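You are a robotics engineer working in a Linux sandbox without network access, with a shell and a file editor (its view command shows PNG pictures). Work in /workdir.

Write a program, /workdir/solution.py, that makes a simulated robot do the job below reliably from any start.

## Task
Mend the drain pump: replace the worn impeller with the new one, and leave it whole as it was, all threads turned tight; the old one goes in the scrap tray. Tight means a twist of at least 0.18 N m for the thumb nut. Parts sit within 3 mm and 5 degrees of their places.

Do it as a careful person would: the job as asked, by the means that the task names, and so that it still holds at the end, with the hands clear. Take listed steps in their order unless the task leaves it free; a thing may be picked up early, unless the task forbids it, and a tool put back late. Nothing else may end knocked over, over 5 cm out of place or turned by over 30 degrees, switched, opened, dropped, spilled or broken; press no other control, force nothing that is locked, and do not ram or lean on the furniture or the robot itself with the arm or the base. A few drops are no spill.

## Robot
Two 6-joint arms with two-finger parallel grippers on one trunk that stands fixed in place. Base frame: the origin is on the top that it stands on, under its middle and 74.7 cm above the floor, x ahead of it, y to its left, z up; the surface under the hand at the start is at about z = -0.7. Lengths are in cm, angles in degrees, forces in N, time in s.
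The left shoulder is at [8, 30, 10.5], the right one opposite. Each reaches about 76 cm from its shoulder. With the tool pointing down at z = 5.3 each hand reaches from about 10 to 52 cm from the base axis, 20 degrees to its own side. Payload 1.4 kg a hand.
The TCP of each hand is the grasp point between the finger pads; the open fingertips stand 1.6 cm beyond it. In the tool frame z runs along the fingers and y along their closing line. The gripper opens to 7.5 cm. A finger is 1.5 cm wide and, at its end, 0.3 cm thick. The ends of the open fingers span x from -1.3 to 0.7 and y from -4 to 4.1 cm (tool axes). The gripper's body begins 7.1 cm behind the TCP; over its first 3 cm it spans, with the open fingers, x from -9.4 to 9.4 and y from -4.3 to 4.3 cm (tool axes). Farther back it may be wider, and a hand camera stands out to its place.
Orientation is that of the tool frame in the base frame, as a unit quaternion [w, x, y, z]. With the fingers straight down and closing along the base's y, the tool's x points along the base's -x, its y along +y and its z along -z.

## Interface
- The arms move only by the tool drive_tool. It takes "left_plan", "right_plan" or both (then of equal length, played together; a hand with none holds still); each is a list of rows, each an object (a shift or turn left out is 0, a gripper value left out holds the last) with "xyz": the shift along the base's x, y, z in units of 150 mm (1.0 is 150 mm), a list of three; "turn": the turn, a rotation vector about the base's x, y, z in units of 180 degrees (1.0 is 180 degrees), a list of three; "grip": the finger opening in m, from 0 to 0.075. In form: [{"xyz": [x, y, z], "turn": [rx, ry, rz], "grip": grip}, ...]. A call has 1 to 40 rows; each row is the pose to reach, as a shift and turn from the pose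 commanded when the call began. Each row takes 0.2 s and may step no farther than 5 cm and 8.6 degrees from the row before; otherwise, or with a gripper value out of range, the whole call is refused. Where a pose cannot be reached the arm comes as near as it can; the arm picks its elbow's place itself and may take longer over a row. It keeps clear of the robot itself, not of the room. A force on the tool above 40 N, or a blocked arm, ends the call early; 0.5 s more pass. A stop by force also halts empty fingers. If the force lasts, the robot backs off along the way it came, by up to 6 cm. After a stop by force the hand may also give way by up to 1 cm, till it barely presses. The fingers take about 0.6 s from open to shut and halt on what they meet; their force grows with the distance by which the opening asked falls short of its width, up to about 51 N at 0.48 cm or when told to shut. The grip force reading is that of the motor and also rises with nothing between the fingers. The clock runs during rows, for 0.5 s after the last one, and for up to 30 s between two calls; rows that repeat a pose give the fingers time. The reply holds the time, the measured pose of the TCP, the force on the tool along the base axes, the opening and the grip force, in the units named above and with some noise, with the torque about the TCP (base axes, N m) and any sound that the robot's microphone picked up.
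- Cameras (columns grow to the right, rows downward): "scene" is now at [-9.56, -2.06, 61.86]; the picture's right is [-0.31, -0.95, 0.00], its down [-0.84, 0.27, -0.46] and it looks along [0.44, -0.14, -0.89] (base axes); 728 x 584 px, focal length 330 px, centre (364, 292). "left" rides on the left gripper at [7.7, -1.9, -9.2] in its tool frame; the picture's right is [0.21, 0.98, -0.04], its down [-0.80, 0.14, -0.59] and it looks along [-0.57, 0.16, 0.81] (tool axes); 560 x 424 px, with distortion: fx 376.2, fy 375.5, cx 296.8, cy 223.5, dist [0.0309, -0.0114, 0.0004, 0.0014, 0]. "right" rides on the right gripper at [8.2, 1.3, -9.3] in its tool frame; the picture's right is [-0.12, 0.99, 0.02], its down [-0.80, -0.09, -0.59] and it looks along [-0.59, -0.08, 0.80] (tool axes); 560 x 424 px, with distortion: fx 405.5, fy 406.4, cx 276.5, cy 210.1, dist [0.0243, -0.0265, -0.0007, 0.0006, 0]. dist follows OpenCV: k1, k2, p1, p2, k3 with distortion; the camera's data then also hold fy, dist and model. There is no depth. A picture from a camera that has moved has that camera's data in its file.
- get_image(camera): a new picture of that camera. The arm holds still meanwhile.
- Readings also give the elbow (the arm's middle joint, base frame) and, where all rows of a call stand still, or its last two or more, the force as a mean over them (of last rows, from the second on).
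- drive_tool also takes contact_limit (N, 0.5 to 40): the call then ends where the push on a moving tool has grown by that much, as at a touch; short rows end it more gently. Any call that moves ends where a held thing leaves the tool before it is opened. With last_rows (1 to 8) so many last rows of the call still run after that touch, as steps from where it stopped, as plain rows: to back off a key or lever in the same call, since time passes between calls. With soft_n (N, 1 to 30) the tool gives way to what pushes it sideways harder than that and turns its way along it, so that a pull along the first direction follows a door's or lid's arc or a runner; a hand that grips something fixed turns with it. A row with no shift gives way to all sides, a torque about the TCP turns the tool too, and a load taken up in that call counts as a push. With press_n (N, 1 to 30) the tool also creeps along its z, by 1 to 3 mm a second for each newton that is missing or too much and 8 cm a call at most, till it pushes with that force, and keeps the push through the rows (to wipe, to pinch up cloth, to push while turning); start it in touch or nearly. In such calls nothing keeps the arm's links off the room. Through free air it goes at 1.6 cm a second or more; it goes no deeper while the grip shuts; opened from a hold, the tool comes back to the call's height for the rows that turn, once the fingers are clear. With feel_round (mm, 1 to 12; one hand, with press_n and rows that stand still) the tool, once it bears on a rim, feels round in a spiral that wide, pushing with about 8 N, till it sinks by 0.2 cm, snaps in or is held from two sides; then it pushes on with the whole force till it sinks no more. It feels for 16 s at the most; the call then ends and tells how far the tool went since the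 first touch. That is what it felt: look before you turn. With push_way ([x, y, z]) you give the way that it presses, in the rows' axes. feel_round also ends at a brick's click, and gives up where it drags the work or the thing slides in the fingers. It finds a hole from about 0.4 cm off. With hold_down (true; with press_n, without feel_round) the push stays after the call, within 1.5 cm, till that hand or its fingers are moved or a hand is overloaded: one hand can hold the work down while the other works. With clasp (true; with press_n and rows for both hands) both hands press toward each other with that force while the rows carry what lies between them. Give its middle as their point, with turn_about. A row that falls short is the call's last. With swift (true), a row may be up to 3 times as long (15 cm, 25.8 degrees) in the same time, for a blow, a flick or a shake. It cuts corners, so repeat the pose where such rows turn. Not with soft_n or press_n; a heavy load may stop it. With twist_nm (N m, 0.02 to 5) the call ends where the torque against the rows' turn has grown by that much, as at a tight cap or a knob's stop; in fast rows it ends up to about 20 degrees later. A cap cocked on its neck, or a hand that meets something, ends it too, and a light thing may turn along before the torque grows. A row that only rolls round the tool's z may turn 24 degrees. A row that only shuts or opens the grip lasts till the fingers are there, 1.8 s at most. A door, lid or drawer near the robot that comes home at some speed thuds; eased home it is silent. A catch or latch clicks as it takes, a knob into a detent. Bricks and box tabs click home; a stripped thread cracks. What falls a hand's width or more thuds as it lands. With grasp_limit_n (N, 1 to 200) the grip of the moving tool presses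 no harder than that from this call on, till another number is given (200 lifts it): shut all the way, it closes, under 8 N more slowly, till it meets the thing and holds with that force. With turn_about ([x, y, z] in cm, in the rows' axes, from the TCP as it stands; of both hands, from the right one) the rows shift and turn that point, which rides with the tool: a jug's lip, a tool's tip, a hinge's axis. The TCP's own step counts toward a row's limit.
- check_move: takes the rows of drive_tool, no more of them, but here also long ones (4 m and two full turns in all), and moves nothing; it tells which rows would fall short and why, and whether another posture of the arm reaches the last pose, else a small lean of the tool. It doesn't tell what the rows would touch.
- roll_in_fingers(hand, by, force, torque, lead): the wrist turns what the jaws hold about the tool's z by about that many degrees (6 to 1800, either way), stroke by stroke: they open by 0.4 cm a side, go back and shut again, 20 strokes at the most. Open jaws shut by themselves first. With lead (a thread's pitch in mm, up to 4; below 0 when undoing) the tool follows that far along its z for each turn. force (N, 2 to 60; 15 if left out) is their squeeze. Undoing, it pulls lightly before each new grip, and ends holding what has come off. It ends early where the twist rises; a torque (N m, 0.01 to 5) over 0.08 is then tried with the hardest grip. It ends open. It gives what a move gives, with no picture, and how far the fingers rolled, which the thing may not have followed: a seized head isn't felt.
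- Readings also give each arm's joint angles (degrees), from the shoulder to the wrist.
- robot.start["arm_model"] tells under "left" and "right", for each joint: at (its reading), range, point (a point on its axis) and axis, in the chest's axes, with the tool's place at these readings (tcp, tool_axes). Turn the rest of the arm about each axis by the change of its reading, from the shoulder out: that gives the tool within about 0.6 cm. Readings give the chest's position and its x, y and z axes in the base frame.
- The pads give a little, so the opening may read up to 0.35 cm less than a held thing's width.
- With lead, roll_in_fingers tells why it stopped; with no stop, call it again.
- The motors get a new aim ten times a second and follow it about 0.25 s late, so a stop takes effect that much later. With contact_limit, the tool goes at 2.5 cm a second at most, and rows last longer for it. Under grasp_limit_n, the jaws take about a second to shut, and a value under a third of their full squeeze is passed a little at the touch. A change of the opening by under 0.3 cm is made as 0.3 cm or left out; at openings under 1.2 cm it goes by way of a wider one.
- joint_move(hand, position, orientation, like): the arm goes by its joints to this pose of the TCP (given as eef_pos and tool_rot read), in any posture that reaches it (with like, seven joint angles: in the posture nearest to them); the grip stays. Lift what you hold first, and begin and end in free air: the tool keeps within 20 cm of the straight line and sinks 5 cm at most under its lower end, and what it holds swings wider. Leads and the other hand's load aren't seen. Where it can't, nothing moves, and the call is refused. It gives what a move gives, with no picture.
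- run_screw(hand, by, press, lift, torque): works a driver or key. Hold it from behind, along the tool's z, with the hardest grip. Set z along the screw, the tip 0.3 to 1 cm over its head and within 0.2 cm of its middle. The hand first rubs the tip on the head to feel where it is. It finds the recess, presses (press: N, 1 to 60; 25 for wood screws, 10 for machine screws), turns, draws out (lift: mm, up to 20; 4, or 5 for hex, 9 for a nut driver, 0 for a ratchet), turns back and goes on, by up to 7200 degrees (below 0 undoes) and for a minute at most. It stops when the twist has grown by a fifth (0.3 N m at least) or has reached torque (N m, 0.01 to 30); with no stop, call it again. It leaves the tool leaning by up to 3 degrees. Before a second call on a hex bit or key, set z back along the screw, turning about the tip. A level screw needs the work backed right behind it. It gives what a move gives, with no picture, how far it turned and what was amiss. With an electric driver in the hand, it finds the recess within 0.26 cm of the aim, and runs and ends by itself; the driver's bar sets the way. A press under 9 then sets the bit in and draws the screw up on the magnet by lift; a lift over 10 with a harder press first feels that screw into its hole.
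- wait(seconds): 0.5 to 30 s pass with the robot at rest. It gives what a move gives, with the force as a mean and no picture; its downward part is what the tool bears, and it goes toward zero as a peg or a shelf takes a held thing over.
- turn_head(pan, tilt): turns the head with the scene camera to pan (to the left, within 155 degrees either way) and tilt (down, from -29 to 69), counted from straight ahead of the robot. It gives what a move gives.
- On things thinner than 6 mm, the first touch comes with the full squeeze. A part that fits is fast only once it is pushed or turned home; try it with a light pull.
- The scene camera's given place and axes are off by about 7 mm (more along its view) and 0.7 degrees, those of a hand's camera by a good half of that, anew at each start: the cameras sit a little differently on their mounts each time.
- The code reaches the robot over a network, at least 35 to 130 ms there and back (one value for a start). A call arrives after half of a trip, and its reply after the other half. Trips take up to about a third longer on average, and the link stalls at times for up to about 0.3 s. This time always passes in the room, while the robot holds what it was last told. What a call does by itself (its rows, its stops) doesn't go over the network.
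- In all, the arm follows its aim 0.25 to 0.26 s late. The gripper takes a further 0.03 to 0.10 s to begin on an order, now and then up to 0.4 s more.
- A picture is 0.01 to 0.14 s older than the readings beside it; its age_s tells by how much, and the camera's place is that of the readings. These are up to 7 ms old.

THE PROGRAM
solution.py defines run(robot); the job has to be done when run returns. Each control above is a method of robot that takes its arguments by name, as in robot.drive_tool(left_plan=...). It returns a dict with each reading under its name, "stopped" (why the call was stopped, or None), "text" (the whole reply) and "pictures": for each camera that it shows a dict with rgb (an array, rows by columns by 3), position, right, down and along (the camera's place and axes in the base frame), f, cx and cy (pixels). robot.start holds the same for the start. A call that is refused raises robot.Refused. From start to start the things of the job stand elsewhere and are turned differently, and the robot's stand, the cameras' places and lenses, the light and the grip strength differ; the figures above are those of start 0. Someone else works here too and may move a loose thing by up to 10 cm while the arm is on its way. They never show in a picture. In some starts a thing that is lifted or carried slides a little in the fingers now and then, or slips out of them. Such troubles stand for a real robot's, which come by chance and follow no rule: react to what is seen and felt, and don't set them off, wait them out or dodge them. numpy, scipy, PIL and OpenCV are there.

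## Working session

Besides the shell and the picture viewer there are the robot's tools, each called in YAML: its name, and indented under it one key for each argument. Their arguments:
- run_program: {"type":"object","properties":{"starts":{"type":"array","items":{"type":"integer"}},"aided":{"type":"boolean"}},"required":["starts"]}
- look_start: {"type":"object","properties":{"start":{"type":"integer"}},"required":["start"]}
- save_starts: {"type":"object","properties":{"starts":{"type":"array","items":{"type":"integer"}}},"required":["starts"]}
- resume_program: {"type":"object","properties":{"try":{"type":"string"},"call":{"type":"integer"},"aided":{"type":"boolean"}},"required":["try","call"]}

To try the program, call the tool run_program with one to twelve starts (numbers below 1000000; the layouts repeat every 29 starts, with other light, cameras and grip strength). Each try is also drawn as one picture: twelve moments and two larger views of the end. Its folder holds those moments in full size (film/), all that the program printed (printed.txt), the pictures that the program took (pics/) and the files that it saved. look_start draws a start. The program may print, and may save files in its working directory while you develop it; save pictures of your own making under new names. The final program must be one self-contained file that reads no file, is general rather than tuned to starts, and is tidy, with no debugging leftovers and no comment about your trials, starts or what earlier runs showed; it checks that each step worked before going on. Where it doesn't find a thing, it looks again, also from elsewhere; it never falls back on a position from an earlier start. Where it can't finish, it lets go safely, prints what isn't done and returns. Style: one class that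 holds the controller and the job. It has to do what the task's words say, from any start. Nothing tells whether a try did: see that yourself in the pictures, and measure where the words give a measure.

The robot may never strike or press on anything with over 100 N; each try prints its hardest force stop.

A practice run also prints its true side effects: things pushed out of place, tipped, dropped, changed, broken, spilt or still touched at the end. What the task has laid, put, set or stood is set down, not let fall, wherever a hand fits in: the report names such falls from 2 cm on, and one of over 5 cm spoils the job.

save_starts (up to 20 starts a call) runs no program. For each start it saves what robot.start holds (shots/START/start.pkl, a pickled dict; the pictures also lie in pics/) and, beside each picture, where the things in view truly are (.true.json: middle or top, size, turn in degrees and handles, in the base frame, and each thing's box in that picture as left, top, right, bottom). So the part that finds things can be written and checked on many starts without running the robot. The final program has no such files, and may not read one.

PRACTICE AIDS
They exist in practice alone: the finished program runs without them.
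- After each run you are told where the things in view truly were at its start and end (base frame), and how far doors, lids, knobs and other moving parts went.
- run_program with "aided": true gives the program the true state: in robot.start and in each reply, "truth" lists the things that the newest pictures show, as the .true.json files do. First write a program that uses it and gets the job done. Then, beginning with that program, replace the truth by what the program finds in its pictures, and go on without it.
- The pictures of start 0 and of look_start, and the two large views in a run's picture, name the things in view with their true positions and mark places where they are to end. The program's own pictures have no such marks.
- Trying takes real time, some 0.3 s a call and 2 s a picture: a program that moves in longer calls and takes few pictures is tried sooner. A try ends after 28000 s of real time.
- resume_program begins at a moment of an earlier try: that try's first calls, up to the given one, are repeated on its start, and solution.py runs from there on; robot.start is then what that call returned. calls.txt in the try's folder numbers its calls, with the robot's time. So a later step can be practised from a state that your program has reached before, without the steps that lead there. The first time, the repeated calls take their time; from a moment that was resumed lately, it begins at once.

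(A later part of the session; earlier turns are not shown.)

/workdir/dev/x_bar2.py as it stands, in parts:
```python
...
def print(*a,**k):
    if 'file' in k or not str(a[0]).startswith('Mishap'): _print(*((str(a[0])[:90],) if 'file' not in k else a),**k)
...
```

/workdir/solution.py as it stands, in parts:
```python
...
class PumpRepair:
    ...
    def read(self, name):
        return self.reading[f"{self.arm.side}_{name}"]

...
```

View /workdir/runs/055_start305/film.png

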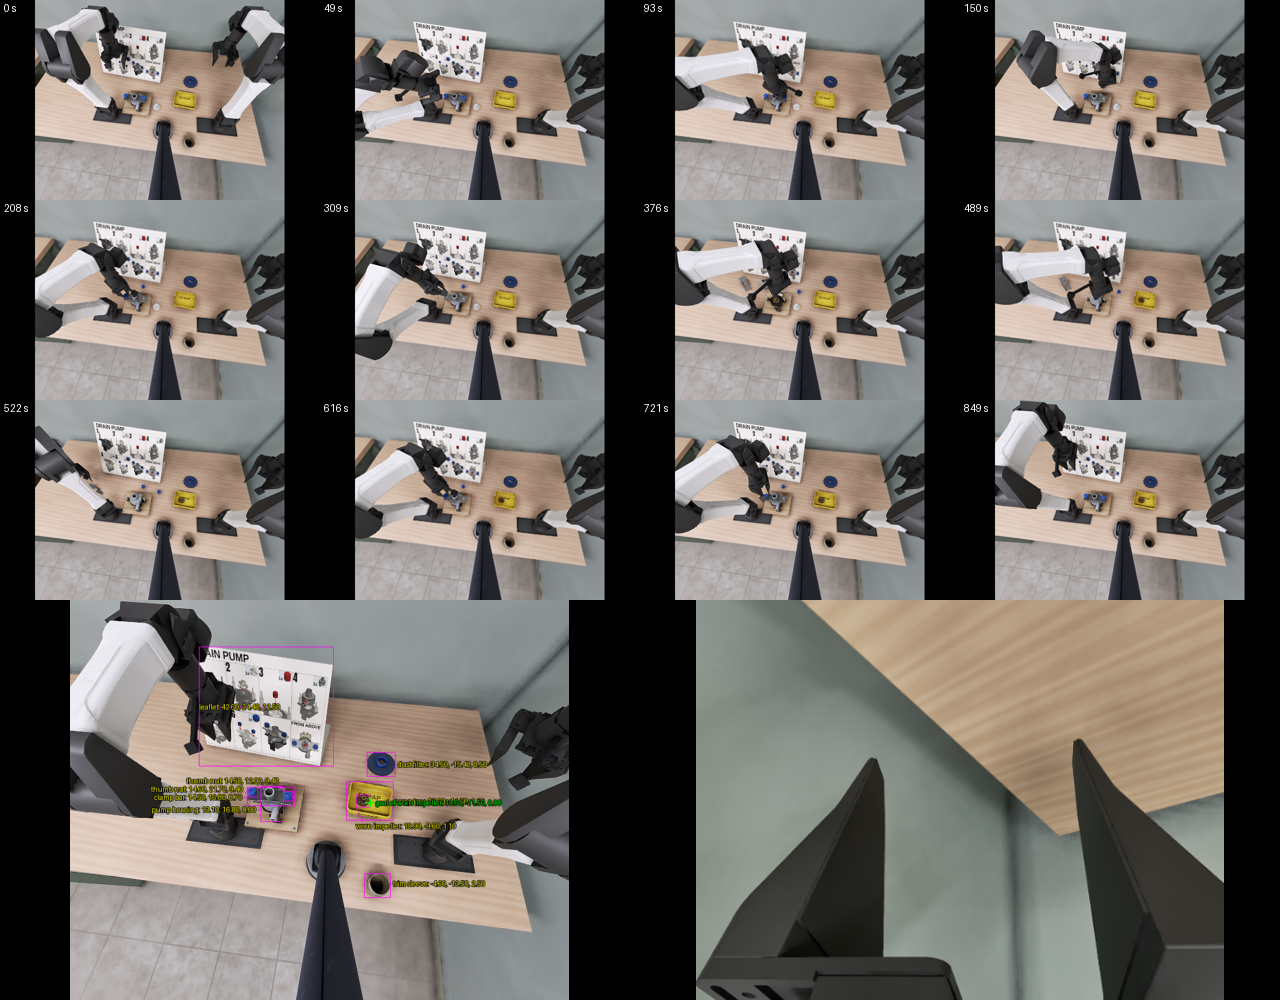

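```bash
cd /workdir && cmp solution.py runs/055_start305/solution.py && cmp solution.py runs/054_start285/solution.py && echo same; grep -n -E "^(import|from|class|def run)" solution.py; grep -n -E "print\(|open\(|imwrite|imread|pickle|#" solution.py; python - <<'E'
import ast,re
s=open('solution.py').read(); t=ast.parse(s)
names=[n.name for n in ast.walk(t) if isinstance(n,(ast.FunctionDef,ast.ClassDef))]
names+=[x.id for n in t.body if isinstance(n,ast.Assign) for tt in n.targets for x in ast.walk(tt) if isinstance(x,ast.Name)]
print('unused:',[n for n in set(names) if len(re.findall(r'\b'+n+r'\b',s))<2])
E
sed -n 1,22p solution.py; sed -n 1735,1801p solution.py; for d in 305 304; do awk '{print $4}' runs/055_start$d/calls.txt | sort | uniq -c | tr '\n' ' '; echo; done
```

```text
same
8:from contextlib import suppress
9:from itertools import combinations, product
10:from types import SimpleNamespace as Record
12:import cv2
13:import numpy as np
14:from numpy.linalg import inv, norm
15:from scipy.optimize import least_squares
16:from scipy.spatial.transform import Rotation
608:class PumpRepair:
1800:def run(robot):
25:# ---------------------------------------------------------------- poses
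83:# ---------------------------------------------------------------- the robot's build
90:# What the readings miss, as (usual value, spread): joint angles, shift and turn of the arm's base.
95:# The outline of a finger as its camera sees it: tool frame, y counted from the pad.
173:# ---------------------------------------------------------------- the things' build
191:# The pump's frame: origin on the shaft at the top of the plate, x along the clamp bar,
192:# the outlet toward -y. A part's frame lies in the middle of its foot.
365:# ---------------------------------------------------------------- pictures
586:# ---------------------------------------------------------------- the job
588:# For each kind of part: its colour; its width between the fingers, the height of the fingertips
589:# over its foot and how many degrees off its y axis they may close; in how many steps of a full turn
590:# it fits; and the heights over its seat at which it first meets the pump and is free of it.
604:# A step that fails raises RuntimeError; a fit that has nothing to go by may raise ValueError.
644:    # ------------------------------------------------------------ what is where
694:    # ------------------------------------------------------------ moving an arm
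881:    # ------------------------------------------------------------ seeing
1056:                # Of a shiny thing that mirrors the wood, only a small patch at the top shows.
1244:    # ------------------------------------------------------------ getting ready
1370:    # ------------------------------------------------------------ taking a part
1525:    # ------------------------------------------------------------ the nuts
1588:    # ------------------------------------------------------------ putting a part
1733:    # ------------------------------------------------------------ the whole job
1763:                print(f"Mishap: {mishap}.")
1780:                print(f"Mishap: {mishap}.")
1793:            print("The pump is mended.")
1795:            print(f"Stopped because {failure}. Not done:",
unused: ['__init__']
"""Mend the drain pump: take it apart, scrap the worn impeller, build it up with the new one.

Lengths are in cm, angles in radians, and poses are 4 x 4 matrices in the base frame.
The head camera gives the rough lie of things. The hand camera is calibrated on the
outline of the fingers and the arm on the pump; every part is then placed by fitting
the edges of a simple model of it to the hand camera's pictures.
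"""
from contextlib import suppress
from itertools import combinations, product
from types import SimpleNamespace as Record

import cv2
import numpy as np
from numpy.linalg import inv, norm
from scipy.optimize import least_squares
from scipy.spatial.transform import Rotation

DEG = np.pi / 180
X, Y, Z = np.eye(3)
SAME = np.eye(4)
DOWN = np.diag([-1.0, 1, -1, 1])
HALF_TURN = np.diag([-1.0, -1, 1, 1])
    def back_off(self, part):
        """After a mishap, draw the hand clear and empty it; shut fingers could wedge if opened first."""
        if not self.held and self.read("finger_gap") > 0.1:
            self.grip(self.opening(part))
        near_pump = norm((place(self.tool()) - place(self.pump.pose))[:2]) < 8
        floor = (self.seat(part) if near_pump else self.table.pose)[2, 3]
        self.rise(max(floor + (part.free + part.tips + 2) * self.scale - self.aim()[2, 3], 0))
        if self.held:
            self.lay_down(part)
        self.grip(self.opening(part))

    def move(self, part, put):
        """Take a part and put it in its next place, afresh as often as something goes wrong."""
        for attempt in range(12):
            try:
                if attempt:
                    self.back_off(part)
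                if part.pose is None:
                    self.find(part)
                elif put == self.lay_down and part.where == "table":
                    return
                else:
                    self.map_table(self.overview())
                if part.where == "tray":
                    return
                if self.take(part):
                    return put(part)
            except MISHAPS as mishap:
                print(f"Mishap: {mishap}.")
                in_doubt = ("fallen",) if part.name == "thumb nut" else ("fallen", "pump")
                if part.where in in_doubt and part.pose is not None:
                    self.miss(part)
        raise RuntimeError(f"the {part.name} could not be put in its place")

    def withdraw(self):
        """Empty the hand, if need be onto what is below it, and draw it clear of the work."""
        for attempt in range(5):
            try:
                if self.held and attempt > 1:
                    self.touch_down(30)
                    self.let_go(self.held, "fallen")
                if self.part:
                    self.back_off(self.part)
                return self.travel(self.parked())
            except MISHAPS as mishap:
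                print(f"Mishap: {mishap}.")

    def run(self):
        covers = [*self.nuts, self.bar, self.housing, self.clip]
        steps = [*((part, self.lay_down, "taken off") for part in covers),
                 (self.worn, self.scrap, "scrapped"),
                 *((part, self.mount, "fitted") for part in (self.new, *covers[::-1]))]
        try:
            self.survey()
            while steps:
                self.part, put, _ = steps[0]
                self.move(self.part, put)
                steps.pop(0)
            print("The pump is mended.")
        except MISHAPS as failure:
            print(f"Stopped because {failure}. Not done:",
                  ", ".join(f"{part.name} {deed}" for part, _, deed in steps))
        self.withdraw()


def run(robot):
    PumpRepair(robot).run()
    485 drive_tool     102 get_image 
    354 drive_tool      99 get_image 
```

```bash
cd /workdir && cmp solution.py runs/055_start305/solution.py && python -m py_compile solution.py && echo intact; cat runs/054_*/printed.txt runs/055_*/printed.txt | sort | uniq -c
```

```text
intact
      1 Mishap: the clamp bar slipped out of the fingers.
     24 The pump is mended.
```

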